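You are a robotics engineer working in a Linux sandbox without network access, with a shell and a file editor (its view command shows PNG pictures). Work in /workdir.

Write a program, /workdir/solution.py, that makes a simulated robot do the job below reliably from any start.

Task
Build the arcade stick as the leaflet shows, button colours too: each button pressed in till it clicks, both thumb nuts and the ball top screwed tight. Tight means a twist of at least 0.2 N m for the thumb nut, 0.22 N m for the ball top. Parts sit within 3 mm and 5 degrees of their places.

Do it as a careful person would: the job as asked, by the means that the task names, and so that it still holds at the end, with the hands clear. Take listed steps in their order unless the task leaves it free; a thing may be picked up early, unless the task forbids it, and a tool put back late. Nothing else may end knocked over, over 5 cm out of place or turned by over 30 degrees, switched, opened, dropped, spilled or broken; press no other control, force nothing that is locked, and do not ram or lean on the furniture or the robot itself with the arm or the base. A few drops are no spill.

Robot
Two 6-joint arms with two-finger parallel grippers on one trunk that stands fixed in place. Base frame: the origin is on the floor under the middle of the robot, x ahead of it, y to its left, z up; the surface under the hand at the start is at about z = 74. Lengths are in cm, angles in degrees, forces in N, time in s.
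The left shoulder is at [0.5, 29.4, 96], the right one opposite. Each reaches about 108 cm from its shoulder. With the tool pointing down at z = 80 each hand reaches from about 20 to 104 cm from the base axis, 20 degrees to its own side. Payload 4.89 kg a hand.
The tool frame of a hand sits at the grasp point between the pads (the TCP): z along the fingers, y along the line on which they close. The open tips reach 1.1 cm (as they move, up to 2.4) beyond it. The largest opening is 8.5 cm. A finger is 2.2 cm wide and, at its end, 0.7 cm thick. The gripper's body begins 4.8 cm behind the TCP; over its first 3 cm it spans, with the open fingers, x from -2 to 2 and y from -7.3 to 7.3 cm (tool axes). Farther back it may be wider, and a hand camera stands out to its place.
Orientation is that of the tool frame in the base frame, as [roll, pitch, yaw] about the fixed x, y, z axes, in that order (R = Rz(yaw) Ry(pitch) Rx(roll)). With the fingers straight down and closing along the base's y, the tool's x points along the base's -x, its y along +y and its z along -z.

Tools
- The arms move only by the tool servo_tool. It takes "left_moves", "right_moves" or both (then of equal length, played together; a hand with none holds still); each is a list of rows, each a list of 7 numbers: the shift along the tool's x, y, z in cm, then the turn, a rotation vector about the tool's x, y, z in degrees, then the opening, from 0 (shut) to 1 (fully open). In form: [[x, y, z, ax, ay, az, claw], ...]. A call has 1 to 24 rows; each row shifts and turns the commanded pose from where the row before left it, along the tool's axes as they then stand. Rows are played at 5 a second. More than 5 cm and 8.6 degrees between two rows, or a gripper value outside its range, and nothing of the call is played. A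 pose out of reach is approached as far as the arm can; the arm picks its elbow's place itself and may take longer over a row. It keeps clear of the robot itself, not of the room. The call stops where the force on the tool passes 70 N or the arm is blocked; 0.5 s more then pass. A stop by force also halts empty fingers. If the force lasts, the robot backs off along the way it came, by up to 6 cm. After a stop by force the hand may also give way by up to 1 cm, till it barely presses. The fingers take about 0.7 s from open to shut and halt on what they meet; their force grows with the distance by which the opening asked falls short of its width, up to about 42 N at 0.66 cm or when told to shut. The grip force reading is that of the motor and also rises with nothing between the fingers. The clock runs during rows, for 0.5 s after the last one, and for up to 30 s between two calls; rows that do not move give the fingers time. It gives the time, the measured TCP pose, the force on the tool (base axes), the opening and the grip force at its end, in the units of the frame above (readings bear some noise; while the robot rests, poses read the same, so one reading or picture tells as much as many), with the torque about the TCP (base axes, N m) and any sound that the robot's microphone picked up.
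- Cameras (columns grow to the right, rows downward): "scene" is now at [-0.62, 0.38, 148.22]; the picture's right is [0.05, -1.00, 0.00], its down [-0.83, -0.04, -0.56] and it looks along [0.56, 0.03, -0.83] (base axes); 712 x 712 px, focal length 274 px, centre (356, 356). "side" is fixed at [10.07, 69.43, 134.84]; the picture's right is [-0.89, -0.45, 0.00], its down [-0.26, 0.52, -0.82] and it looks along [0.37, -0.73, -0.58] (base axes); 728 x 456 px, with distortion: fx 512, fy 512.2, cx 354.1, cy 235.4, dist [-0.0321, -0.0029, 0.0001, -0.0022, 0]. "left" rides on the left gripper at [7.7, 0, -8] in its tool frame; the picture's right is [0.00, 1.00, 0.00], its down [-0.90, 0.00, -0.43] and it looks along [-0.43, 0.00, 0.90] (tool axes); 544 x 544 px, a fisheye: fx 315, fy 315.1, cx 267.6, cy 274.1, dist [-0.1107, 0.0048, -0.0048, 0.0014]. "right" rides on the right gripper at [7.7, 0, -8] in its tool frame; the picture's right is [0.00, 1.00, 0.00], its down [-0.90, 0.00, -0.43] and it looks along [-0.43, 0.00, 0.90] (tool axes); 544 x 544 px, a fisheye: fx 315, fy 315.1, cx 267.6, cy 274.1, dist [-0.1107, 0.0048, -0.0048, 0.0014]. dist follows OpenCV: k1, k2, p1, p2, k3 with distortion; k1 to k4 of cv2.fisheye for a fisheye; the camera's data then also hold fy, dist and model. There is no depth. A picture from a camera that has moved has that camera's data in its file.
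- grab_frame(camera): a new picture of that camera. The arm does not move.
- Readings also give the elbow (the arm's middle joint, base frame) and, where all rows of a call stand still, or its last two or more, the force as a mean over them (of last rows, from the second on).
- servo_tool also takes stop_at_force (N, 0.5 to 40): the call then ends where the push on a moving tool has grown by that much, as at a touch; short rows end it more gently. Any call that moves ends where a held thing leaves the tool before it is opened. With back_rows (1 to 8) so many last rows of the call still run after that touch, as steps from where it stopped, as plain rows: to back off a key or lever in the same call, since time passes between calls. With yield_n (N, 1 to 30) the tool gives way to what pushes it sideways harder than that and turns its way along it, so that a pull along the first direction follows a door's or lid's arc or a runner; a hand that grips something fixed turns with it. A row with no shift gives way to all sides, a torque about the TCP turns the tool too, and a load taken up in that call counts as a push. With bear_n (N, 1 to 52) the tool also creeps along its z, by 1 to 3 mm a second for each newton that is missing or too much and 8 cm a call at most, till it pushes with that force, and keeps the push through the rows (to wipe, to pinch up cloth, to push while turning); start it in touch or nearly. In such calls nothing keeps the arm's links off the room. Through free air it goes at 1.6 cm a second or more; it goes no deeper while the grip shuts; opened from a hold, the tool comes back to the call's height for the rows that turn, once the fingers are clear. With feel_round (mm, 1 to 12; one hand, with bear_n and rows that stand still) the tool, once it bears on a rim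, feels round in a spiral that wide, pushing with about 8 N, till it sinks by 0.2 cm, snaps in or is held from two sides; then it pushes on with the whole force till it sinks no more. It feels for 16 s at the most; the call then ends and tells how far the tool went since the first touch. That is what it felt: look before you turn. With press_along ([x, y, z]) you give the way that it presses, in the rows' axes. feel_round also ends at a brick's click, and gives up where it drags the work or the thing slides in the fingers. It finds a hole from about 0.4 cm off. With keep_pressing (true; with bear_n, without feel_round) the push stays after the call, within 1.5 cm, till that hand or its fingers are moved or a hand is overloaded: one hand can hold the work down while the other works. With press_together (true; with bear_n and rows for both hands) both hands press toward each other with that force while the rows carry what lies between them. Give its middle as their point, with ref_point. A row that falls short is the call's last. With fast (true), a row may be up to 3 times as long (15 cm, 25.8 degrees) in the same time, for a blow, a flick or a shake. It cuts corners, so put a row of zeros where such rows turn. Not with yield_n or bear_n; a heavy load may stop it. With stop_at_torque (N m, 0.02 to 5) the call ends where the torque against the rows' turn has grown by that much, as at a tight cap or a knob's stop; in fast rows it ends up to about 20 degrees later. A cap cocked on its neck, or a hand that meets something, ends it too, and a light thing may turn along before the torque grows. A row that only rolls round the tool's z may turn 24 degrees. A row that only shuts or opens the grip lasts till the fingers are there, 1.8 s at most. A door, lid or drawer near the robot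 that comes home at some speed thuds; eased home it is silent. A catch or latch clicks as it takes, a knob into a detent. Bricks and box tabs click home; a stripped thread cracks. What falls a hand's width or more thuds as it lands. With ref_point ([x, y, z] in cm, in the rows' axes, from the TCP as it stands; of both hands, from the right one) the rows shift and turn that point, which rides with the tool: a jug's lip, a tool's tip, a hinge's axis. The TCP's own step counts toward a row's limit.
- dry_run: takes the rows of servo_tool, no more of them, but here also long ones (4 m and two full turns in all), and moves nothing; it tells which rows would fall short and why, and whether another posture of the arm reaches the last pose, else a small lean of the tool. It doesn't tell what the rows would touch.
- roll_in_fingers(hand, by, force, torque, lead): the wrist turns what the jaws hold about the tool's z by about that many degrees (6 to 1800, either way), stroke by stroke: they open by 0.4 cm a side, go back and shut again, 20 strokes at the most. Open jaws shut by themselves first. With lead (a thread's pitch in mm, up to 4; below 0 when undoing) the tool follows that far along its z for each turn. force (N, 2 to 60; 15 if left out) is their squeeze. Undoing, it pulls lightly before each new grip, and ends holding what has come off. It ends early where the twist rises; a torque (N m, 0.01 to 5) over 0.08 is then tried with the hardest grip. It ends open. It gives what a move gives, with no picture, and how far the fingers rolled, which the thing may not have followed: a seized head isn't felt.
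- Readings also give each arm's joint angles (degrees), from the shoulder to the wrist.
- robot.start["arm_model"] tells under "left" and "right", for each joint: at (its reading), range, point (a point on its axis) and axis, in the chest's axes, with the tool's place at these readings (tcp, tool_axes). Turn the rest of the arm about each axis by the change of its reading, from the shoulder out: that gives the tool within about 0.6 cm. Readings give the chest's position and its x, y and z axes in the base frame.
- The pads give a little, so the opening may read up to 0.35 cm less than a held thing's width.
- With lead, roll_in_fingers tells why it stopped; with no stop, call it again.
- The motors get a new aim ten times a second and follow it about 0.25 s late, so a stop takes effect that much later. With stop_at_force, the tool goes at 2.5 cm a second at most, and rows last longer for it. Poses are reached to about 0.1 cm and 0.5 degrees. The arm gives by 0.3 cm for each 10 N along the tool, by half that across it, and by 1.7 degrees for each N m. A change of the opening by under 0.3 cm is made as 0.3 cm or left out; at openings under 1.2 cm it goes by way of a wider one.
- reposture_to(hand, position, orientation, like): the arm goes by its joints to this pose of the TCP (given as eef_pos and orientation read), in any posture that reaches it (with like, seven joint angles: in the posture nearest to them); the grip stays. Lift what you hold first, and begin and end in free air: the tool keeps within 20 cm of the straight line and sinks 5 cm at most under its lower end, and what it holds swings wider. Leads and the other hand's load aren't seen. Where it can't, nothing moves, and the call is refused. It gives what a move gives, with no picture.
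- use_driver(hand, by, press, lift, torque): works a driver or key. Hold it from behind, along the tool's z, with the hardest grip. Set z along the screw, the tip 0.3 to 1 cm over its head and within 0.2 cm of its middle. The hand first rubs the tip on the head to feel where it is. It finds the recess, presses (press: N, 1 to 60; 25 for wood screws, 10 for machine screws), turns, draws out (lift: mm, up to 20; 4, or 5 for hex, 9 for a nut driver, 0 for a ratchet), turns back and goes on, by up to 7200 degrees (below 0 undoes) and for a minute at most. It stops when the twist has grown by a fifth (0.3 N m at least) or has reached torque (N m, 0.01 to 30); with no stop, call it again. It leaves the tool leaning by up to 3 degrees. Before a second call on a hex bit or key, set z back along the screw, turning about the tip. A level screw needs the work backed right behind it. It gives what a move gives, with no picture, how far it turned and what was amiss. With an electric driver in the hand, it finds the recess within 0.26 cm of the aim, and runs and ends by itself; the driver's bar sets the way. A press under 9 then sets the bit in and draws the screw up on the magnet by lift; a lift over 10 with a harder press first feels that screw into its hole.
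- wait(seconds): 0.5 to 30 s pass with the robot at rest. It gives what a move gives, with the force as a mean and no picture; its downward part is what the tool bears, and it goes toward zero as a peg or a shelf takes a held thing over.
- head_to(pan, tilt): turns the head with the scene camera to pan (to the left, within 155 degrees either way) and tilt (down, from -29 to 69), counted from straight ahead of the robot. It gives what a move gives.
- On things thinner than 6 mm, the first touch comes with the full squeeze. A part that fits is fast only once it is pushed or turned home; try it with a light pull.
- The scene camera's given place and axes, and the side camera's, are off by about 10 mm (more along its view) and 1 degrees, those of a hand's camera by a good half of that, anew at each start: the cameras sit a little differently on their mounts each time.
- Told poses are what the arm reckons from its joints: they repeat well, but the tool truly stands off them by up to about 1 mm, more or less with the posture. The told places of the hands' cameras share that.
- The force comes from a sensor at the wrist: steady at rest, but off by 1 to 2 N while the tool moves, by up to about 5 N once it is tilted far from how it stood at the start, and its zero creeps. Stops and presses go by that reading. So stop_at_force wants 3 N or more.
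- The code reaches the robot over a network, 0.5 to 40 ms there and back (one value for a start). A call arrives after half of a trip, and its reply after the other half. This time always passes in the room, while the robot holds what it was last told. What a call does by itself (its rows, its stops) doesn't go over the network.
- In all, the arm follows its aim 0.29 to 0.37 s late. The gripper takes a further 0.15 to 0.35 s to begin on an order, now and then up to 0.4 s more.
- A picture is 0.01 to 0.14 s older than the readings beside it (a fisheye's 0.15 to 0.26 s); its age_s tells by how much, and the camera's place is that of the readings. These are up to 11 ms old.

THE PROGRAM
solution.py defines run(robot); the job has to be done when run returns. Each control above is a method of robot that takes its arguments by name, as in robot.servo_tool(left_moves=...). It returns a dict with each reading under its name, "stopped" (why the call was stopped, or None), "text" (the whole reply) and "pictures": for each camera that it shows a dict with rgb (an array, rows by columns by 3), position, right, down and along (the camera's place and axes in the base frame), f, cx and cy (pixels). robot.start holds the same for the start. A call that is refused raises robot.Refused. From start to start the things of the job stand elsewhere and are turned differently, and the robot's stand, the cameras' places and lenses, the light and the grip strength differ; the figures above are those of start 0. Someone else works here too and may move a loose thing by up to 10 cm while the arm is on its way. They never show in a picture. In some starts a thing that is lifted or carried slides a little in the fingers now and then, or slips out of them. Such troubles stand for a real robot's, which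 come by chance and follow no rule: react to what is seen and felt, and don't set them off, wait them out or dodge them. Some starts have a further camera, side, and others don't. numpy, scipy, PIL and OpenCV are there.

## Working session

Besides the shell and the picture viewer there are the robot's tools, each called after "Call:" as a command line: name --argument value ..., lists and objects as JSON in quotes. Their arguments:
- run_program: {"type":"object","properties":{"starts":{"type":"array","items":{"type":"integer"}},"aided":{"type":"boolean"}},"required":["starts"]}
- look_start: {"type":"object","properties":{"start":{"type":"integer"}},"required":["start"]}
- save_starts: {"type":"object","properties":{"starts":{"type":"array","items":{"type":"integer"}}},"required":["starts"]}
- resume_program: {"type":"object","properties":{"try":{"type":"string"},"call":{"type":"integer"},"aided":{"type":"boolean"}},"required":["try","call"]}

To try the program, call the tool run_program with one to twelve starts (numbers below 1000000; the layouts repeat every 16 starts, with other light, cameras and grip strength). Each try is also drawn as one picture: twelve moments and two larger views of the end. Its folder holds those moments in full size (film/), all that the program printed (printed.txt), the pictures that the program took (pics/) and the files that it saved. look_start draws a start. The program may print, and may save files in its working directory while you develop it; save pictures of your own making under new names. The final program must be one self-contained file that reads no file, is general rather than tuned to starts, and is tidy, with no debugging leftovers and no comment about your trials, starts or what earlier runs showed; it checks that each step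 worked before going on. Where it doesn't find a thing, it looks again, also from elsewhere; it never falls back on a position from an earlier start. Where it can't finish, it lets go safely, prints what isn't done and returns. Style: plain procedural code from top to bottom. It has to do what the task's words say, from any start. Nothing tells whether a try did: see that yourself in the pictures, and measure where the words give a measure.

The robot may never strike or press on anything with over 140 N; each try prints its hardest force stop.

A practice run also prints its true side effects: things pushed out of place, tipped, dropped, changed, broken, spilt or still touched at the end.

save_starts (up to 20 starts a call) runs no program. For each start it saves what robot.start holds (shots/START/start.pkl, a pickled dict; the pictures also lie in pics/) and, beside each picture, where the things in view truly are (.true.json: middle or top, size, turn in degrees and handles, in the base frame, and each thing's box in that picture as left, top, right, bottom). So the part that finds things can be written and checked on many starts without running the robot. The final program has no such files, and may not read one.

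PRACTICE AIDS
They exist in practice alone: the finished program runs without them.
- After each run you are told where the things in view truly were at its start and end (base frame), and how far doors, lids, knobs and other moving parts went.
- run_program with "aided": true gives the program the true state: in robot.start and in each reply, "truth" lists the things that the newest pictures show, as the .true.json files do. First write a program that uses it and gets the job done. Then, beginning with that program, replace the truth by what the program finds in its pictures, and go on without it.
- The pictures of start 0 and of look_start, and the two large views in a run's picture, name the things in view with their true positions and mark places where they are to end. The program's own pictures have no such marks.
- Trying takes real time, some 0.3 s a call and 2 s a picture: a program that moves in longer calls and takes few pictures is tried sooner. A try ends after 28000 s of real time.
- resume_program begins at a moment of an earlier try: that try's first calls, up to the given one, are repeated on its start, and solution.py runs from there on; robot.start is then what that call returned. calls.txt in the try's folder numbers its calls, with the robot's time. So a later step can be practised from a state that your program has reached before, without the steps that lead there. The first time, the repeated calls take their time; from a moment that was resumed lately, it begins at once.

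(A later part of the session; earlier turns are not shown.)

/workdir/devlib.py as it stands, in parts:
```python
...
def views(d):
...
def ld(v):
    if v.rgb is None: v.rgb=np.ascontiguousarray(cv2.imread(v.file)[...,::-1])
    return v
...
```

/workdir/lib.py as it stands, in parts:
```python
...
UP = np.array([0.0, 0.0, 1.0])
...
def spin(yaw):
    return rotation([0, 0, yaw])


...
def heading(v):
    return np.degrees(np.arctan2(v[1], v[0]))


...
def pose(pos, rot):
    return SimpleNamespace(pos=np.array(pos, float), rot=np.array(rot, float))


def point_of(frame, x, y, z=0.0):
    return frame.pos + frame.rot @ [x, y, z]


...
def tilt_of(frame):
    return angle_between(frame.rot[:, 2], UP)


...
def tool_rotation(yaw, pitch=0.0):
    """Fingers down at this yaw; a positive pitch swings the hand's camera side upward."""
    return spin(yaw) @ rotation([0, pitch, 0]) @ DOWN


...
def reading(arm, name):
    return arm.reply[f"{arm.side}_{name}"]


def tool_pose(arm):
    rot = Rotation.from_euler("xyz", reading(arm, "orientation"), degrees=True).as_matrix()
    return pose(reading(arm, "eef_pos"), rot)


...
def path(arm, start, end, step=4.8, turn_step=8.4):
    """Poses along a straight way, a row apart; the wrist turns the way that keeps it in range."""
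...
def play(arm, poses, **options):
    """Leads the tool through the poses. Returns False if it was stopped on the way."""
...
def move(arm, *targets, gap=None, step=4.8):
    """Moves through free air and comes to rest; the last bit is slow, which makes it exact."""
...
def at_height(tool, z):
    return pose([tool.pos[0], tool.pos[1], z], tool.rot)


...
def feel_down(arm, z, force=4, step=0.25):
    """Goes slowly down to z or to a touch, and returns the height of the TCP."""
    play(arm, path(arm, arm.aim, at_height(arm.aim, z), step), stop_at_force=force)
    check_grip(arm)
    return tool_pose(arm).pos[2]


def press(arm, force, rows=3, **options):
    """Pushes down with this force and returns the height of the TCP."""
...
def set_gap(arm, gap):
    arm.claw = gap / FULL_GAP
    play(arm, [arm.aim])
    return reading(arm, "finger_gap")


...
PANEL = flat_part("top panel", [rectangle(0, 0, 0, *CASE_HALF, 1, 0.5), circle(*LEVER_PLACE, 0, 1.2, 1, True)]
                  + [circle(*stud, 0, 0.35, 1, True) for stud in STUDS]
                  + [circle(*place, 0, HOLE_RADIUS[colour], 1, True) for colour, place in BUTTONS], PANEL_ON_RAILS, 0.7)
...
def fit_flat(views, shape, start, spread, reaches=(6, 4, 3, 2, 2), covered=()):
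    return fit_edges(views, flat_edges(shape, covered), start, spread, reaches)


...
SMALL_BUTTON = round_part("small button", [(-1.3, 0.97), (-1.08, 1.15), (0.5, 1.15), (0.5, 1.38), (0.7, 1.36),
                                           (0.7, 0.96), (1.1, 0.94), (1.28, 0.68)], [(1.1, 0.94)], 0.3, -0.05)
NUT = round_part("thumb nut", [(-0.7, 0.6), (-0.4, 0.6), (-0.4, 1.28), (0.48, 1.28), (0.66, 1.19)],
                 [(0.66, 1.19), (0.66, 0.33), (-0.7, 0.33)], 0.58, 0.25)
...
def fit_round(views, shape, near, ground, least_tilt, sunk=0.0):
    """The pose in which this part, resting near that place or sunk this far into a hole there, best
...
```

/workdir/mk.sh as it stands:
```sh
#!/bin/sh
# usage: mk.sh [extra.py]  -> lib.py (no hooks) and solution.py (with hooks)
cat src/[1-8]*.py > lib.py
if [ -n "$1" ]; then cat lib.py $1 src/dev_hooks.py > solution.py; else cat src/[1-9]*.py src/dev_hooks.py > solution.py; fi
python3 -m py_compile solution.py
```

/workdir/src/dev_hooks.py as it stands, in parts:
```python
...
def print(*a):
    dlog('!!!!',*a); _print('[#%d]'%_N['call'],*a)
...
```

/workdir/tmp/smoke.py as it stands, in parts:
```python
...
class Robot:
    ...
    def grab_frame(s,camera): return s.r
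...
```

View /workdir/tmp/a.png

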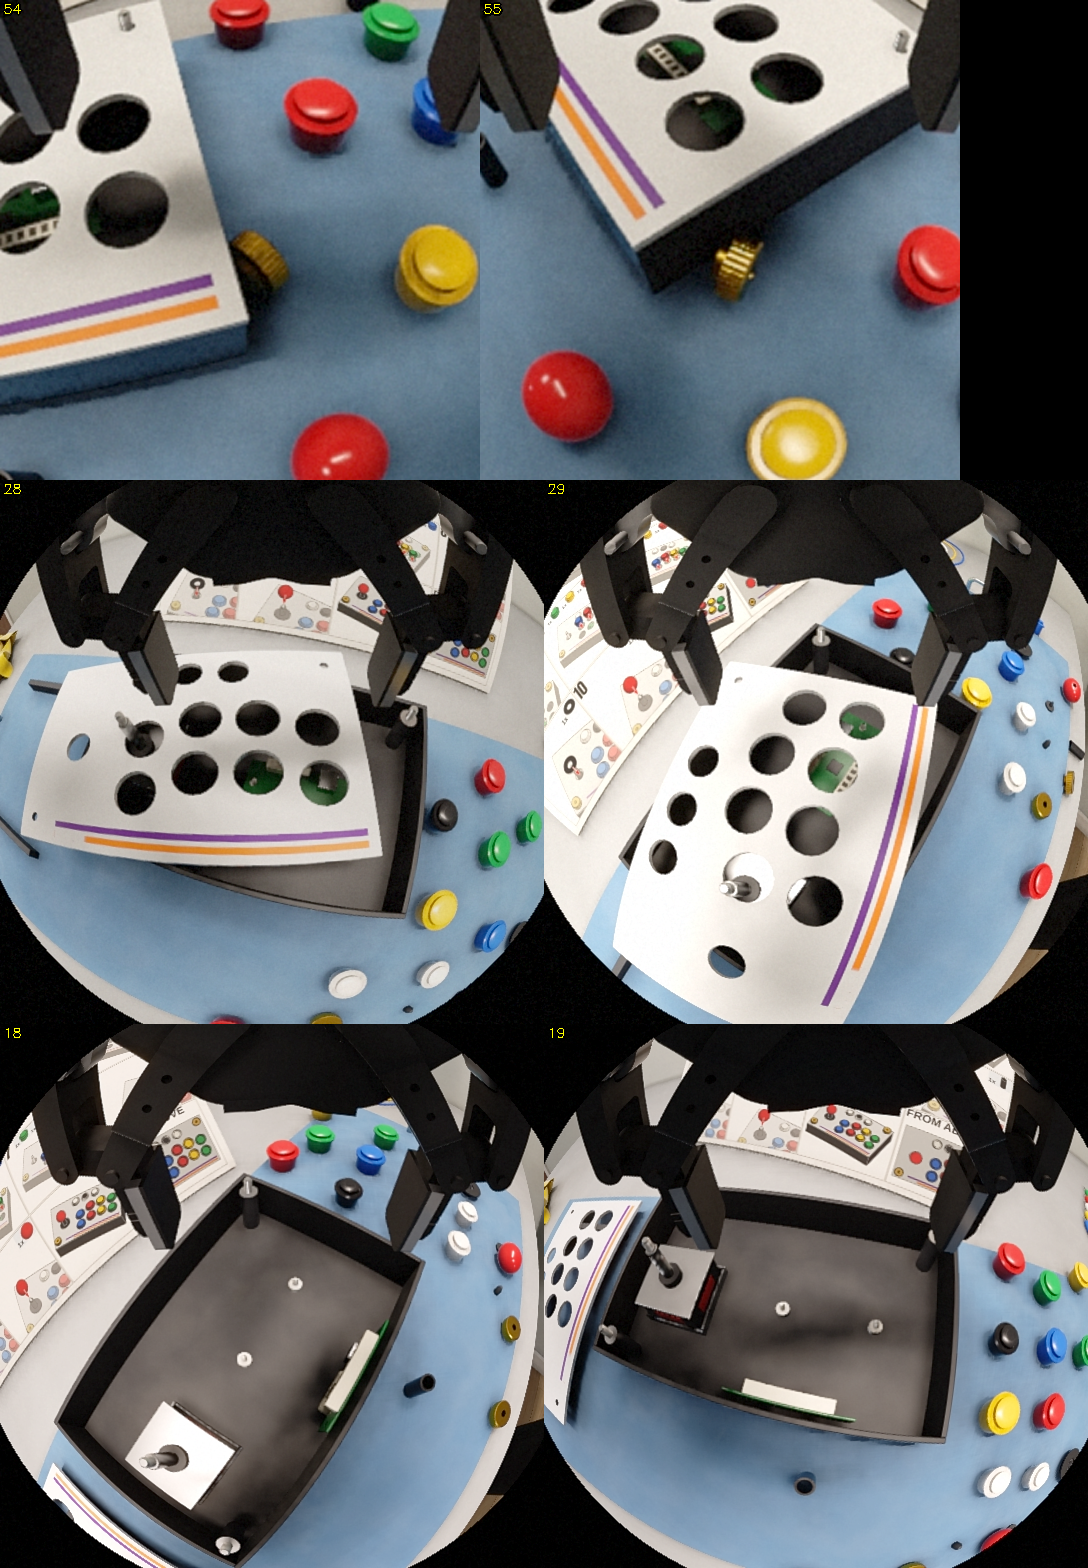

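```bash
cd /workdir; cat exp2.py | head -50; ls tmp/*.py; cat tmp/tr.py; head -5 runs/018_start119/calls.txt; grep -n "" runs/018_start119/calls.txt | sed -n '680,690p' | cut -c1-150
```

```text
def P(p,yaw,pitch=0): return pose(p,tool_rotation(yaw,pitch))
def overview(a,p): move(a,P(p,0));return look(a)
def surveyl(a,p): move(a,P(p,0));return look(a)
def close(a,p,turns=(-35,35),z=86.5):
    p=np.array([p[0],p[1],z]);n=natural_yaw(a,p)
    if abs(wrap(heading(-a.aim.rot[:,0])-n-turns[0]))>abs(wrap(heading(-a.aim.rot[:,0])-n-turns[-1])): turns=turns[::-1]
    for t in turns: move(a,P(p,n+t),gap=8.5);look(a)
def hover(a,p,yaw): move(a,P(p,yaw));look(a)
def run(robot):
    L,R=new_arm(robot,'left'),new_arm(robot,'right')
    TT=robot.start['truth'];T={t['name']:t for t in TT}
    o=np.array(T['dust washer']['centre'])-[44.2,-26.5,75.7]
    case=pose(o+[56,5,79.3],spin(-90));dlog('case',fp(case))
    move(R,P([45,-48,104],0))
    overview(L,[52,22,104])
    p0=pose(o+[51.5,30.5,76.8],np.eye(3))
    move(L,P(p0.pos+[0,0,15],0))
    panel=calibrate(L,p0); dlog('calib',L.mount.round(2),fp(panel))
    surveyl(L,point_of(case,-14,-10,14));surveyl(L,point_of(case,4,-10,14))
    close(L,T['lever unit']['centre'],(-125,-35,35,125),87);close(L,T['encoder board']['centre'],z=87)
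    hover(L,point_of(case,4,0,7),90);hover(L,point_of(case,2,.7,7),10);hover(L,point_of(case,-7.5,-.5,6),0)
    move(L,P([40,55,100],0));move(R,P([45,-20,100],0));move(R,P(p0.pos+[0,0,15],0))
    panel=calibrate(R,p0); dlog('calib',R.mount.round(2),fp(panel));move(R,P(p0.pos+[0,0,15],0))
    blobs=[]
    for u,v in[(-14,-10),(5,-10),(25,-10),(25,14),(4,12)]:
        view=surveyl(R,point_of(case,u,v,14));blobs+=find_blobs(view,point_of(case,u,v-4,-3.2),(19,19))
    goals=[np.array(t['centre']) for t in TT if t['name'] not in('top panel','lever unit','encoder board')]
    skip=[np.array(T[n]['centre']) for n in('lever unit','encoder board')]
    for b in sorted(blobs,key=lambda b:-b.radius):
        q=(b.pos-case.pos)@case.rot
        if abs(q[0])<13.5 and abs(q[1])<9 or q[0]<-17 or q[0]>42 or q[1]<-28 or (q[1]>12.5 and q[0]<24) or b.radius<.7: continue
        if any(np.linalg.norm(b.pos[:2]-g[:2])<2.6 for g in goals) or any(np.linalg.norm(b.pos[:2]-g[:2])<4.3 for g in skip): continue
        goals.append(b.pos);dlog('extra',b.colour,b.pos.round(1),round(b.radius,2))
    goals=goals[:21]
    move(R,P(point_of(case,4,0,9),0))
    while goals:
        k=int(np.argmin([np.linalg.norm(g[:2]-R.aim.pos[:2]) for g in goals]));close(R,goals.pop(k))
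tmp/all.py
tmp/b0.py
tmp/bl.py
tmp/bl2.py
tmp/bl3.py
tmp/bl4.py
tmp/cal0.py
tmp/cls.py
tmp/cls2.py
tmp/e1.py
tmp/f1.py
tmp/f2.py
tmp/f3.py
tmp/f4.py
tmp/f5.py
tmp/g1.py
tmp/g2.py
tmp/g3.py
tmp/h.py
tmp/h1.py
tmp/inject.py
tmp/l1.py
tmp/lay.py
tmp/leaf.py
tmp/mont.py
tmp/odd.py
tmp/plan1.py
tmp/plan2.py
tmp/prof.py
tmp/sh.py
tmp/smoke.py
tmp/smoke2.py
tmp/st.py
tmp/st2.py
tmp/t1.py
tmp/t2.py
tmp/t3.py
tmp/t4.py
tmp/t5.py
tmp/t6.py
tmp/t7.py
tmp/t8.py
tmp/tc.py
tmp/tc2.py
tmp/td.py
tmp/tf.py
tmp/tg.py
tmp/th.py
tmp/tr.py
tmp/x_dry.py
from devlib import *
import lib
from lib import *
V=views('runs/015_start64')
vs=[ld(V[56]),ld(V[57])]
for near in ([56.1,6.8],[56.5,7.2],[55.7,6.3]):
  p=recognise(vs,np.array([*near,80.]),79.7,'blue',True)
  print(p and (p.pos.round(2),round(tilt_of(p)),p.support,p.colour))
1 0.1 s dry_run
2 2.5 s servo_tool
3 2.5 s grab_frame
4 3.0 s dry_run
5 4.6 s servo_tool
680:680 1335.4 s servo_tool
681:681 1335.5 s grab_frame
682:682 1338.1 s servo_tool
683:683 1338.1 s grab_frame
684:684 1339.7 s dry_run
685:685 1340.2 s dry_run
686:686 1342.2 s servo_tool
687:687 1346.5 s servo_tool
688:688 1348.1 s servo_tool
689:689 1349.7 s servo_tool
690:690 1351.1 s servo_tool
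```

```bash
cd /workdir; cat > tmp/xw.py <<'EOF'
def run(robot):
    arm = SimpleNamespace(robot=robot, side='right', base=np.array([6,-42.]), reply=robot.start, claw=5.25/8.5, held=None, popped=False, mount=np.zeros(6), tray=74.6)
    arm.aim=tool_pose(arm)
    def where():
        r=robot.grab_frame(camera='right'); t=[t for t in r['truth'] if 'washer' in t['name']]
        return t[0] if t else None
    rot=arm.aim.rot
    for name,opt,claw in [('A',dict(bear_n=3),3.3),('B',dict(bear_n=6),3.3),('C',{},3.3),('D',dict(bear_n=3),0),('E',dict(bear_n=10),0),('F',{},0)]:
        move(arm,pose([*arm.aim.pos[:2],85],rot),gap=8.5)
        t=where(); print(name,'washer',t['centre'],t['tilt'])
        move(arm,pose([*t['centre'][:2],79],rot),gap=4.5)
        z=feel_down(arm,76.2,3,0.2); print(' touch',z,reading(arm,'contact_force'))
        if not opt: move(arm,at_height(arm.aim,z+0.12))
        arm.claw=claw/8.5
        play(arm,[arm.aim]*(8 if opt else 1),**opt); print(' shut',reading(arm,'finger_gap'),reading(arm,'finger_force'),reading(arm,'eef_pos'),reading(arm,'contact_force'),arm.reply['stopped'])
        arm.aim=pose(tool_pose(arm).pos,rot)
        play(arm,path(arm,arm.aim,at_height(arm.aim,z+1.5),0.3)); print(' lifted',reading(arm,'finger_gap'),arm.reply['stopped'])
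        t=where(); print('  ',t and (t['centre'],t['tilt']))
        if reading(arm,'finger_gap')>3:
            set_gap(arm,0); t=where(); print('  tight',reading(arm,'finger_gap'),t and (t['centre'],t['tilt']))
            move(arm,at_height(arm.aim,z+0.3))
        set_gap(arm,5)
EOF
./mk.sh tmp/xw.py
```

```text
(no output)
```

Call:
resume_program --try "018_start119" --call 686 --aided true

```text
start 119: the program ran to its end; ended at 1422 s after 59 calls; force stops 1, the hardest at 70 N; side effects: none; picture: runs/019_start119/film.png
truly, at the start (base frame, cm): encoder board middle [32.1, 9.7, 75.2], turned 56.0 degrees; lever unit middle [31.0, 21.5, 78.6], turned 99.0 degrees; top panel middle [41.5, 35.5, 76.6], turned 0.0 degrees; shaft sleeve middle [23.8, -10.4, 76.2], turned -66.0 degrees; dust washer middle [34.2, -21.5, 75.7], turned -90.0 degrees; thumb nut middle [33.4, -3.6, 75.3], turned 71.0 degrees; thumb nut middle [25.5, -4.5, 75.3], turned 42.0 degrees; ball top middle [28.0, -15.0, 76.6], turned -90.0 degrees; blue arcade button middle [46.6, -15.0, 76.0], turned -90.0 degrees; blue arcade button middle [25.4, -20.7, 76.0], turned -118.0 degrees; red arcade button middle [53.8, -5.6, 76.0], turned 5.0 degrees; red arcade button middle [40.4, -15.0, 76.0], turned -90.0 degrees; yellow arcade button middle [61.5, -21.5, 75.4], turned 149.0 degrees; yellow arcade button middle [40.9, -6.5, 76.0], turned -154.0 degrees; green arcade button middle [46.6, -21.5, 76.0], turned -90.0 degrees; green arcade button middle [52.8, -15.0, 76.0], turned -90.0 degrees
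truly, at the end (base frame, cm): encoder board middle [45.8, 6.0, 76.4], turned -91.0 degrees; lever unit middle [45.5, 17.4, 79.3], turned 89.0 degrees; top panel middle [45.9, 10.0, 79.5], turned -91.0 degrees; shaft sleeve middle [45.5, 17.5, 80.8], turned -111.0 degrees; dust washer middle [36.3, -11.8, 74.7], turned -103.0 degrees; thumb nut middle [52.1, -0.9, 80.4], turned -9.0 degrees; thumb nut middle [39.7, 20.8, 80.4], turned -29.0 degrees; ball top middle [28.0, -15.0, 76.6], turned -90.0 degrees; blue arcade button middle [42.1, 11.8, 79.1], turned -112.0 degrees; blue arcade button middle [46.0, 11.8, 79.1], turned -153.0 degrees; red arcade button middle [43.4, 8.0, 79.1], turned -83.0 degrees; red arcade button middle [47.3, 7.9, 79.1], turned -119.0 degrees; yellow arcade button middle [43.3, 4.2, 79.1], turned 134.0 degrees; yellow arcade button middle [47.2, 4.1, 79.1], turned 134.0 degrees; green arcade button middle [42.5, 0.4, 79.1], turned -100.0 degrees; green arcade button middle [46.4, 0.3, 79.1], turned 176.0 degrees
[#2] A washer [36.4, -11.9, 74.7] 0
[#4]  touch 76.79 [-0.1, 1.0, 1.4]
[#5]  shut 3.67 0.7 [36.37, -11.98, 77.02] [-0.7, 1.1, 2.0] stopped in row 1 (right hand): the force on the tool passed its limit at 70 N (the readings are from after the stop); the commanded pose is now the measured one
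[#6]  lifted 3.25 None
[#7]    ([36.4, -12.0, 74.7], 0)
[#9]   tight 0.0 ([36.4, -12.0, 74.7], 0)
[#13] B washer [36.4, -12.0, 74.7] 0
[#15]  touch 76.77 [-0.3, 0.3, 1.3]
[#16]  shut 3.25 0.1 [36.4, -11.96, 77.11] [-1.4, -0.1, 5.7] None
[#17]  lifted 3.29 None
[#18]    ([36.4, -12.0, 74.7], 0)
[#20]   tight 0.0 ([36.4, -12.0, 74.7], 0)
[#24] C washer [36.4, -12.0, 74.7] 0
[#26]  touch 76.79 [-0.5, 0.5, 0.9]
[#28]  shut 3.36 1.2 [36.43, -11.96, 77.09] [-1.3, -0.6, 6.3] None
[#29]  lifted 3.33 None
[#30]    ([36.4, -12.0, 74.7], 0)
[#32]   tight 0.0 ([36.4, -12.0, 74.7], 0)
[#36] D washer [36.4, -12.0, 74.7] 0
[#38]  touch 76.8 [-0.5, 0.6, 1.4]
[#39]  shut 0.0 19.2 [36.44, -11.92, 77.21] [0.7, -0.8, 3.0] None
[#40]  lifted 0.0 stopped in row 3 (right hand): the held thing left the tool; the commanded pose is now the measured one
[#41]    ([36.3, -11.8, 74.7], 0)
[#44] E washer [36.3, -11.8, 74.7] 0
[#46]  touch 76.8 [-0.6, 1.1, 1.5]
[#47]  shut 0.0 19.1 [36.42, -11.77, 77.19] [0.4, 0.0, 9.3] None
[#48]  lifted 0.0 stopped in row 4 (right hand): the held thing left the tool; the commanded pose is now the measured one
[#49]    ([36.3, -11.8, 74.7], 0)
[#52] F washer [36.3, -11.8, 74.7] 0
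[#54]  touch 76.78 [-0.5, 0.2, 1.4]
[#56]  shut 0.0 19.8 [36.22, -11.74, 77.19] [-2.2, -0.3, 9.0] None
[#57]  lifted 0.0 stopped in row 4 (right hand): the held thing left the tool; the commanded pose is now the measured one
[#58]    ([36.3, -11.8, 74.7], 0)
[#59] cpu 2 s, real 1399 s
```

```bash
cd /workdir; cat > tmp/xw.py <<'EOF'
def run(robot):
    arm = SimpleNamespace(robot=robot, side='right', base=np.array([6,-42.]), reply=robot.start, claw=5.25/8.5, held=None, popped=False, mount=np.zeros(6), tray=74.6)
    arm.aim=tool_pose(arm)
    def where():
        r=robot.grab_frame(camera='right'); t=[t for t in r['truth'] if 'washer' in t['name']]
        return t[0] if t else None
    for name,opt,g0,claw,pitch,dz in [('A',{},4.15,3.75,0,0.0),('B',{},4.15,3.65,0,-0.1),('C',dict(bear_n=8),4.15,3.7,0,0),('D',{},4.15,3.7,20,0.0),('E',dict(bear_n=8),4.15,3.65,20,0),('F',{},4.15,3.6,0,-0.4),('G',{},4.15,0,20,-0.2)]:
        rot=tool_rotation(-150)
        move(arm,pose([*arm.aim.pos[:2],85],rot),gap=8.5)
        t=where(); print(name,'washer',t['centre'],t['tilt'])
        rot=tool_rotation(-150,pitch); c=np.array(t['centre'])
        p=c-rot@[np.sign(pitch)*(1.1 if rot[2,0]*np.sign(pitch)<0 else -1.1)*0.8,0,2.25]
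        move(arm,pose(p+2*UP,rot),gap=g0)
        z=feel_down(arm,p[2]-0.7,3,0.2); print(' touch',z,reading(arm,'contact_force'),reading(arm,'finger_gap'))
        if not opt: move(arm,at_height(arm.aim,z+dz)) if dz>=0 else play(arm,[at_height(arm.aim,z+dz)]*3)
        else: press(arm,opt['bear_n'])
        arm.claw=claw/8.5
        play(arm,[arm.aim]*6); print(' shut',reading(arm,'finger_gap'),reading(arm,'finger_force'),reading(arm,'eef_pos'),reading(arm,'contact_force'),arm.reply['stopped'])
        play(arm,path(arm,arm.aim,at_height(arm.aim,z+1.5),0.3)); print(' lifted',reading(arm,'finger_gap'),reading(arm,'finger_force'),arm.reply['stopped'])
        t=where(); print('  ',t and (t['centre'],t['tilt']))
        if t and t['centre'][2]>75:
            set_gap(arm,0); t=where(); print('  tight',reading(arm,'finger_gap'),t and (t['centre'],t['tilt']))
            move(arm,at_height(arm.aim,z+0.3))
        set_gap(arm,5)
EOF
./mk.sh tmp/xw.py
```

```text
(no output)
```

Call:
resume_program --try "018_start119" --call 686 --aided true

```text
start 119: the program ran to its end; ended at 1450 s after 70 calls; force stops 0; side effects: none; picture: runs/020_start119/film.png
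truly, at the start (base frame, cm): encoder board middle [32.1, 9.7, 75.2], turned 56.0 degrees; lever unit middle [31.0, 21.5, 78.6], turned 99.0 degrees; top panel middle [41.5, 35.5, 76.6], turned 0.0 degrees; shaft sleeve middle [23.8, -10.4, 76.2], turned -66.0 degrees; dust washer middle [34.2, -21.5, 75.7], turned -90.0 degrees; thumb nut middle [33.4, -3.6, 75.3], turned 71.0 degrees; thumb nut middle [25.5, -4.5, 75.3], turned 42.0 degrees; ball top middle [28.0, -15.0, 76.6], turned -90.0 degrees; blue arcade button middle [46.6, -15.0, 76.0], turned -90.0 degrees; blue arcade button middle [25.4, -20.7, 76.0], turned -118.0 degrees; red arcade button middle [53.8, -5.6, 76.0], turned 5.0 degrees; red arcade button middle [40.4, -15.0, 76.0], turned -90.0 degrees; yellow arcade button middle [61.5, -21.5, 75.4], turned 149.0 degrees; yellow arcade button middle [40.9, -6.5, 76.0], turned -154.0 degrees; green arcade button middle [46.6, -21.5, 76.0], turned -90.0 degrees; green arcade button middle [52.8, -15.0, 76.0], turned -90.0 degrees
truly, at the end (base frame, cm): lever unit middle [45.5, 17.4, 79.3], turned 89.0 degrees; top panel middle [45.9, 10.0, 79.5], turned -91.0 degrees; shaft sleeve middle [45.5, 17.5, 80.8], turned -111.0 degrees; dust washer middle [36.4, -12.4, 74.7], turned -114.0 degrees; thumb nut middle [52.1, -0.9, 80.4], turned -9.0 degrees; thumb nut middle [39.7, 20.8, 80.4], turned -29.0 degrees; ball top middle [28.0, -15.0, 76.6], turned -90.0 degrees; blue arcade button middle [42.1, 11.8, 79.1], turned -112.0 degrees; blue arcade button middle [46.0, 11.8, 79.1], turned -153.0 degrees; red arcade button middle [43.4, 8.0, 79.1], turned -83.0 degrees; red arcade button middle [47.3, 7.9, 79.1], turned -119.0 degrees; yellow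 arcade button middle [43.3, 4.2, 79.1], turned 134.0 degrees; yellow arcade button middle [47.2, 4.1, 79.1], turned 134.0 degrees; green arcade button middle [42.5, 0.4, 79.1], turned -100.0 degrees; green arcade button middle [46.4, 0.3, 79.1], turned 176.0 degrees; white option button middle [51.6, 5.9, 79.3], turned 136.0 degrees
[#2] A washer [36.4, -11.9, 74.7] 0
[#5]  touch 76.85 [-0.4, 0.9, 1.3] 4.2
[#7]  shut 3.81 0.4 [36.49, -11.98, 76.96] [-0.8, 0.8, 4.2] None
[#8]  lifted 3.81 0.1 None
[#9]    ([36.4, -11.9, 74.7], 0)
[#12] B washer [36.4, -11.9, 74.7] 0
[#15]  touch 76.84 [-0.3, 0.6, 1.1] 4.2
[#17]  shut 3.67 2.7 [36.46, -12.01, 76.97] [1.6, -2.0, 6.4] None
[#18]  lifted 3.6 0.1 None
[#19]    ([36.5, -12.1, 74.7], 0)
[#22] C washer [36.5, -12.1, 74.7] 0
[#25]  touch 76.87 [-0.2, 1.0, 1.2] 4.17
[#27]  shut 3.29 0.1 [36.61, -12.18, 77.09] [0.4, 1.0, 10.4] None
[#28]  lifted 3.71 0.4 stopped in row 2 (right hand): the held thing left the tool; the commanded pose is now the measured one
[#29]    ([36.5, -12.2, 74.7], 0)
[#32] D washer [36.5, -12.2, 74.7] 0
[#34]  touch 77.07 [0.9, 1.7, 1.2] 4.2
[#36]  shut 3.71 0.0 [36.48, -12.2, 77.12] [0.2, 2.2, 1.7] None
[#37]  lifted 3.71 0.0 None
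[#38]    ([36.5, -12.1, 74.7], 0)
[#41] E washer [36.5, -12.1, 74.7] 0
[#43]  touch 77.06 [0.6, 1.8, 1.3] 4.2
[#45]  shut 3.67 5.7 [36.52, -12.09, 77.14] [-0.1, -0.3, 8.7] None
[#46]  lifted 3.71 0.1 None
[#47]    ([36.5, -12.0, 74.7], 0)
[#50] F washer [36.5, -12.0, 74.7] 0
[#53]  touch 76.85 [-0.6, 0.6, 1.0] 4.13
[#55]  shut 3.53 2.2 [36.66, -12.1, 76.98] [-1.6, 0.9, 3.5] stopped in row 6 (right hand): the held thing left the tool; the commanded pose is now the measured one
[#56]  lifted 3.71 0.0 None
[#57]    ([36.3, -12.4, 74.7], 0)
[#60] G washer [36.3, -12.4, 74.7] 0
[#62]  touch 77.1 [0.3, 1.9, 1.2] 4.13
[#64]  shut 3.6 28.1 [36.29, -12.36, 77.14] [-1.0, 4.0, 9.4] None
[#65]  lifted 3.6 27.7 None
[#66]    ([36.3, -12.4, 76.4], 4)
[#68]   tight 3.6 ([36.3, -12.4, 76.4], 4)
[#70] cpu 1 s, real 121 s
```

```bash
cd /workdir; ./mk.sh; cat > tmp/tr.py <<'EOF'
from devlib import *
import lib
from lib import *
fe=lib.fit_edges
def logged(*a,**k):
    f=fe(*a,**k); print('     ',f.pos.round(2),'tilt %.0f az %.0f sup %.2f n %d'%(tilt_of(f),heading(f.rot[:,2]),f.support,f.count)); return f
lib.fit_edges=logged
V=views('runs/018_start113'); vs=[ld(V[54]),ld(V[55])]
print('nut'); fit_round(vs,NUT,np.array([46.3,-13.6,76.]),74.6,9)
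V=views('runs/018_start117'); vs=[ld(V[64]),ld(V[65])]
pan=fit_flat(vs,PANEL,pose([57,8,79.7],spin(-90)),[1,1,.1,.2,.2,3],(12,9,6,4,3,2)) 
print(pan.pos,pan.support); c=point_of(pan,2,1.4); print(c)
for sunk in (0,1,1.8): print('black',sunk); fit_round(vs,SMALL_BUTTON,c,79.7,55,sunk)
for pl in [(0.5,5.7),(5.8,1.4),(-1.8,0)]:
  for sunk in (0,1): print('hole',pl,sunk); fit_round(vs,SMALL_BUTTON,point_of(pan,*pl),79.7,55,sunk)
EOF
./py tmp/tr.py
```

```text
nut
      [ 46.35 -14.09  75.24] tilt 0 az 34 sup 0.27 n 50
      [ 46.04 -13.95  75.58] tilt 81 az 116 sup 0.31 n 44
      [ 46.99 -13.58  75.45] tilt 85 az -75 sup 0.40 n 66
      [ 46.39 -13.74  75.59] tilt 83 az -56 sup 0.29 n 48
      [ 46.36 -13.77  75.71] tilt 83 az 130 sup 0.39 n 68
      [57.36  8.04 79.7 ] tilt 0 az 51 sup 0.05 n 41
[57.35572485  8.03688596 79.69639525] 0.052429667519181586
[58.82185892  6.08484833 79.69652975]
black 0
      [60.07  7.33 80.87] tilt 0 az -145 sup 0.18 n 30
      [59.25  4.86 80.6 ] tilt 84 az 178 sup 0.36 n 62
      [58.37  6.84 80.38] tilt 81 az -0 sup 0.49 n 86
      [58.05  4.81 80.47] tilt 78 az 19 sup 0.20 n 36
      [60.14  7.35 80.88] tilt 88 az -164 sup 0.24 n 42
black 1
      [59.88  4.8  79.46] tilt 0 az 57 sup 0.19 n 27
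      [59.77  5.24 80.41] tilt 89 az 179 sup 0.37 n 62
      [58.39  7.34 80.32] tilt 81 az -0 sup 0.49 n 83
      [57.88  5.57 79.61] tilt 85 az 22 sup 0.27 n 33
      [57.84  6.44 80.18] tilt 84 az -17 sup 0.28 n 44
black 1.8
      [59.9   4.73 79.35] tilt 0 az -23 sup 0.21 n 30
      [59.6   4.77 78.7 ] tilt 84 az -180 sup 0.67 n 16
      [58.73  7.44 78.78] tilt 81 az -0 sup 0.94 n 34
      [58.52  5.16 78.92] tilt 84 az 21 sup 0.24 n 12
      [59.73  6.6  79.34] tilt 83 az 166 sup 0.29 n 28
hole (0.5, 5.7) 0
      [63.04  8.01 80.13] tilt 0 az 9 sup 0.34 n 59
      [63.14  8.04 80.45] tilt 152 az -24 sup 0.50 n 52
      [63.34  7.8  80.38] tilt 144 az 98 sup 0.38 n 40
      [63.4   7.95 80.36] tilt 177 az -146 sup 0.38 n 40
      [63.36  7.86 80.39] tilt 148 az -136 sup 0.38 n 48
hole (0.5, 5.7) 1
      [63.37  7.92 79.45] tilt 0 az -128 sup 0.34 n 48
      [63.41  7.97 79.44] tilt 7 az -103 sup 0.41 n 58
      [63.37  7.76 79.95] tilt 20 az 96 sup 0.34 n 48
      [63.38  7.94 79.86] tilt 44 az -160 sup 0.31 n 41
      [63.39  7.7  79.88] tilt 6 az 167 sup 0.35 n 49
hole (5.8, 1.4) 0
      [60.29  3.25 81.05] tilt 0 az 179 sup 0.15 n 24
      [60.38  3.41 81.03] tilt 84 az 178 sup 0.32 n 57
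      [58.37  3.05 80.34] tilt 81 az -1 sup 0.46 n 80
      [57.93  1.01 81.02] tilt 83 az 17 sup 0.28 n 50
      [60.11  2.95 81.04] tilt 88 az -164 sup 0.27 n 47
hole (5.8, 1.4) 1
      [60.24  2.86 80.23] tilt 0 az 174 sup 0.15 n 21
      [59.75  1.01 80.4 ] tilt 88 az 180 sup 0.40 n 68
      [57.83  1.21 80.12] tilt 76 az -0 sup 0.33 n 53
      [57.82  1.27 79.7 ] tilt 84 az 19 sup 0.22 n 25
      [57.85  3.53 79.96] tilt 85 az -18 sup 0.24 n 35
hole (-1.8, 0) 0
      [57.36  8.95 80.63] tilt 0 az -173 sup 0.17 n 27
      [57.99  8.86 81.1 ] tilt 82 az -0 sup 0.32 n 56
      [57.87  8.84 80.28] tilt 79 az 17 sup 0.26 n 49
      [58.05  8.52 81.01] tilt 82 az -22 sup 0.27 n 46
      [56.68  8.89 80.63] tilt 138 az 86 sup 0.20 n 21
hole (-1.8, 0) 1
      [56.16  8.67 79.56] tilt 0 az -100 sup 0.17 n 27
      [57.85  9.16 80.24] tilt 77 az -4 sup 0.34 n 55
      [57.88  8.66 79.84] tilt 84 az 19 sup 0.29 n 43
      [58.21 10.91 80.18] tilt 84 az -22 sup 0.29 n 46
      [56.52  9.12 79.8 ] tilt 139 az 54 sup 0.22 n 17
```

```bash
cd /workdir; sed -n 455,520p runs/018_start111/log.txt | grep -E "recognise|choose_grip|feel_down|set_gap<grasp|TRUTH|pic|!!!" | sed -e 's/  */ /g' | cut -c1-200; sed -n 399,484p runs/018_start110/log.txt | grep -E "recognise|choose_grip|feel_down|press|fit_held|set_gap<grasp|TRUTH|pic|!!!" | sed -e 's/  */ /g' | cut -c1-200
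```

```text
!!!! DROP button 10 16 [56.5 5. 85.8]
!!!! red button: the button slipped out of the fingers
#354 pic 71 look_closely<find_round<fetch_round
#356 pic 72 look_closely<find_round<fetch_round
 = recognise <find_round want red near [57.3 7.9]: None 3.4s
#359 pic 73 look_closely<find_round<fetch_round
#361 pic 74 look_closely<find_round<fetch_round
 = recognise <find_round want red near [65. -6.7]: red button [64.78, -6.73, 76.0] rv[-0.0, -0.0, 0.0] sup 0.73 n149 tilt 0 1.5s
 = choose_grip <fetch_round [64.78, -6.73, 78.39] rv[46.6, 173.9, 0.0] gap 4.8 room 1.07 cost 0.0 1.0s
#365 887/1219 R feel_down<grasp<fetch_round {'stop_at_force': 5} [64.76, -6.72, 78.38] [180.0, 0.0, 150.0] F [0.0, -0.3, 0.0] Tz 0.0 g 4.84 0.0 
#366 889/1221 R set_gap<grasp<fetch_round [64.76, -6.72, 78.38] [180.0, 0.0, 150.0] F [0.1, -0.7, 0.0] Tz -0.01 g 3.36 42.6 
 TRUTH red [57.2, 7.9, 80.2] y26 t59; red [56.5, 5.0, 81.1] y-108 t0
!!!! DROP button 9 14 [57.4 7.6 86.3]
!!!! red button: the button slipped out of the fingers
#373 pic 75 look_closely<find_round<fetch_round
#375 pic 76 look_closely<find_round<fetch_round
 = recognise <find_round want red near [57.3 7.9]: red button [57.23, 7.85, 80.03] rv[-0.6, 58.0, 0.3] sup 0.62 n111 tilt 58 3.8s
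 = choose_grip <stand_up [57.49, 7.85, 82.24] rv[179.5, 1.2, -12.5] gap 4.8 room -0.32 cost 0.0 0.4s
#378 912/1250 R feel_down<grasp<stand_up {'stop_at_force': 5} [57.58, 7.82, 84.67] [-180.0, 8.2, 0.6] F [0.3, -1.1, 1.4] Tz -0.03 g 4.84 0.3 stopped in row 9 (right hand): TOUCH
 TRUTH red [57.2, 7.9, 80.2] y26 t58; red [56.6, 5.0, 81.1] y-108 t1
!!!! red button: a finger met something beside the button
 TRUTH red [57.2, 7.9, 80.2] y25 t58
#383 pic 77 look_closely<find_round<fetch_round
#385 pic 78 look_closely<find_round<fetch_round
 = recognise <find_round want red near [57.6 7.8]: red button [57.08, 7.83, 79.74] rv[163.3, -15.1, -66.6] sup 0.62 n65 tilt 136 4.2s
 = choose_grip <stand_up [57.08, 7.83, 82.11] rv[2.1, 180.0, 0.0] gap 4.8 room -0.42 cost 0.0 0.4s
#388 930/1275 R feel_down<grasp<stand_up {'stop_at_force': 5} [57.08, 7.82, 84.61] [-179.7, 0.1, 178.5] F [0.0, -0.8, 1.1] Tz 0.0 g 4.84 0.1 stopped in row 7 (right hand): TOUCH
 TRUTH red [57.2, 7.9, 80.2] y25 t59
!!!! red button: a finger met something beside the button
#393 pic 79 look_closely<find_round<fetch_round
#395 pic 80 look_closely<find_round<fetch_round
 = recognise <find_round want red near [57.1 7.8]: red button [57.21, 7.83, 80.11] rv[-1.0, 58.6, 0.6] sup 0.63 n117 tilt 59 3.6s
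 = choose_grip <stand_up [57.49, 7.84, 82.25] rv[179.4, 2.0, -13.6] gap 4.8 room -0.44 cost 0.0 0.4s
#398 946/1294 R feel_down<grasp<stand_up {'stop_at_force': 5} [57.51, 7.87, 84.66] [179.8, 8.6, 1.2] F [0.2, -1.0, 1.6] Tz -0.03 g 4.84 0.1 stopped in row 8 (right hand): TOUCH
 TRUTH red [57.2, 7.9, 80.2] y24 t59; red [56.5, 5.0, 81.1] y-108 t1
!!!! red button: a finger met something beside the button
!!!! DROP small button 15 18 [56.5 12.8 85.2]
!!!! white button: the small button slipped out of the fingers
#311 pic 67 look_closely<find_round<fetch_round
#313 pic 68 look_closely<find_round<fetch_round
 = recognise <find_round want white near [56.7 13. ]: black thumb nut [57.04, 13.28, 78.69] rv[45.0, 17.2, -132.3] sup 1.00 n16 tilt 38 5.6s
#316 pic 69 look_closely<find_round<fetch_round
#318 pic 70 look_closely<find_round<fetch_round
 = recognise <find_round want white near [ 37.6 -13.9]: white small button [37.25, -14.06, 75.89] rv[-0.0, 0.0, 0.0] sup 0.74 n126 tilt 0 2.2s
 = choose_grip <fetch_round [37.25, -14.06, 78.32] rv[76.1, -163.1, -0.0] gap 4.2 room 0.70 cost 0.0 1.4s
#322 808/1107 R feel_down<grasp<fetch_round {'stop_at_force': 5} [37.24, -14.01, 78.42] [179.8, 0.0, -129.9] F [0.9, 0.9, 0.1] Tz 0.0 g 4.16 0.1 
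#323 810/1108 R set_gap<grasp<fetch_round [37.24, -14.01, 78.43] [179.8, 0.1, -129.9] F [0.9, 1.0, 0.0] Tz 0.0 g 2.76 25.3 
#326 pic 71 line_up<mount_button
 = fit_held <line_up [56.95, 13.14, 82.83] rv[0.1, -17.6, -0.1] sup 0.60 n49 d[0.38, 0.02, 0.05] 0.2s
!!!! white button: the small button sits askew in the fingers
#330 827/1131 R feel_down<put_down<recover {'stop_at_force': 3} [33.46, 6.47, 78.08] [-179.9, -17.7, -90.4] F [1.3, 1.3, 0.6] Tz -0.07 g 2.76 25.9 stopped in row 11 (right hand): TOUCH
#335 pic 72 look_closely<find_round<fetch_round
#337 pic 73 look_closely<find_round<fetch_round
 = recognise <find_round want white near [33.7 6.4]: white small button [33.32, 6.25, 75.88] rv[-0.0, 0.0, 0.0] sup 0.71 n121 tilt 0 2.4s
 = choose_grip <fetch_round [33.32, 6.25, 78.32] rv[76.1, -163.1, -0.0] gap 4.2 room 3.34 cost 0.0 1.0s
#341 844/1150 R feel_down<grasp<fetch_round {'stop_at_force': 5} [33.36, 6.2, 78.34] [180.0, -0.1, -130.1] F [0.4, 0.8, 0.1] Tz -0.03 g 4.21 0.1 
#342 845/1152 R set_gap<grasp<fetch_round [33.36, 6.19, 78.36] [180.0, 0.0, -130.1] F [0.9, 1.0, 0.1] Tz -0.02 g 2.81 25.2 
#345 pic 74 line_up<mount_button
 = fit_held <line_up [56.7, 12.99, 83.15] rv[-0.2, -0.5, 0.0] sup 0.76 n68 d[0.02, 0.02, -0.04] 0.2s
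#348 856/1168 R feel_down<insert<mount_button {'stop_at_force': 8} [56.73, 13.13, 83.12] [179.2, 0.6, 179.7] F [-2.5, 4.4, 28.6] Tz 0.05 g 2.73 25.5 
#349 857/1170 R press<insert<mount_button {'bear_n': 3, 'press_along': [0.0033522311199474055, -0.0036301089379203117, 0.9999877923532953]} [56.73, 13.15, 83.06] [179.4, 0.3, 179.6] F [2.1, 10.8, 5.2]
#351 860/1173 R move<press_button<mount_button [56.67, 12.83, 85.04] [-179.6, 0.0, 179.6] F [0.9, 0.4, -0.2] Tz -0.04 g 3.59 0.0 
#352 861/1174 R move<press_button<mount_button [56.7, 13.13, 85.11] [179.8, -0.1, 179.6] F [0.9, 0.0, 0.0] Tz -0.03 g 3.59 0.0 
#353 862/1175 R move<touch_height<press_button [56.64, 12.94, 85.13] [179.8, -0.1, 179.6] F [0.5, 1.1, 0.0] Tz -0.03 g 0.0 21.3 
#354 863/1175 R set_gap<touch_height<press_button [56.64, 12.94, 85.12] [179.8, -0.1, 179.6] F [0.6, 1.4, -0.1] Tz -0.03 g 0.0 20.5 
#355 864/1176 R move<touch_height<press_button [56.65, 12.93, 84.42] [179.8, -0.1, 179.6] F [0.7, 0.7, 0.3] Tz -0.01 g 0.0 20.8 
#356 865/1178 R feel_down<touch_height<press_button {'stop_at_force': 3} [56.69, 12.94, 84.29] [179.8, -0.1, 179.6] F [0.5, 0.5, 0.2] Tz -0.01 g 0.0 20.6 stopped in row 4 (right hand): TOUCH
 = touch_height <press_button 81.87 off 1.39 0.0s
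#357 866/1179 R move<press_button<mount_button [56.71, 12.92, 86.81] [179.8, -0.1, 179.6] F [0.7, 0.8, -0.5] Tz -0.02 g 0.0 21.0 
!!!! white button: the button did not click in
#360 pic 75 look_closely<find_round<fetch_round
#362 pic 76 look_closely<find_round<fetch_round
 = recognise <find_round want white near [56.7 12.9]: white small button [56.91, 13.14, 80.39] rv[-9.1, 34.5, 50.8] sup 0.67 n109 tilt 35 5.3s
 = choose_grip <stand_up [56.91, 13.14, 82.17] rv[63.0, -168.6, -0.0] gap 4.2 room 0.26 cost 0.3 0.3s
#365 880/1200 R feel_down<grasp<stand_up {'stop_at_force': 5} [57.0, 13.17, 84.53] [-180.0, -0.2, -138.8] F [0.9, 0.5, 0.7] Tz -0.01 g 4.24 0.0 stopped in row 8 (right hand): TOUCH
!!!! white button: a finger met something beside the small button
#370 pic 77 look_closely<find_round<fetch_round
#372 pic 78 look_closely<find_round<fetch_round
 = recognise <find_round want white near [57. 13.2]: white small button [56.9, 13.14, 80.37] rv[-8.0, 33.4, 50.8] sup 0.75 n122 tilt 33 5.8s
 = choose_grip <stand_up [56.9, 13.14, 82.17] rv[60.9, -169.4, -0.0] gap 4.2 room -0.36 cost 0.3 0.4s
#375 898/1228 R feel_down<grasp<stand_up {'stop_at_force': 5} [56.95, 13.14, 84.43] [179.9, -0.1, -140.5] F [0.7, 0.7, 0.2] Tz 0.0 g 4.16 0.1 stopped in row 8 (right hand): TOUCH
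!!!! white button: a finger met something beside the small button
```

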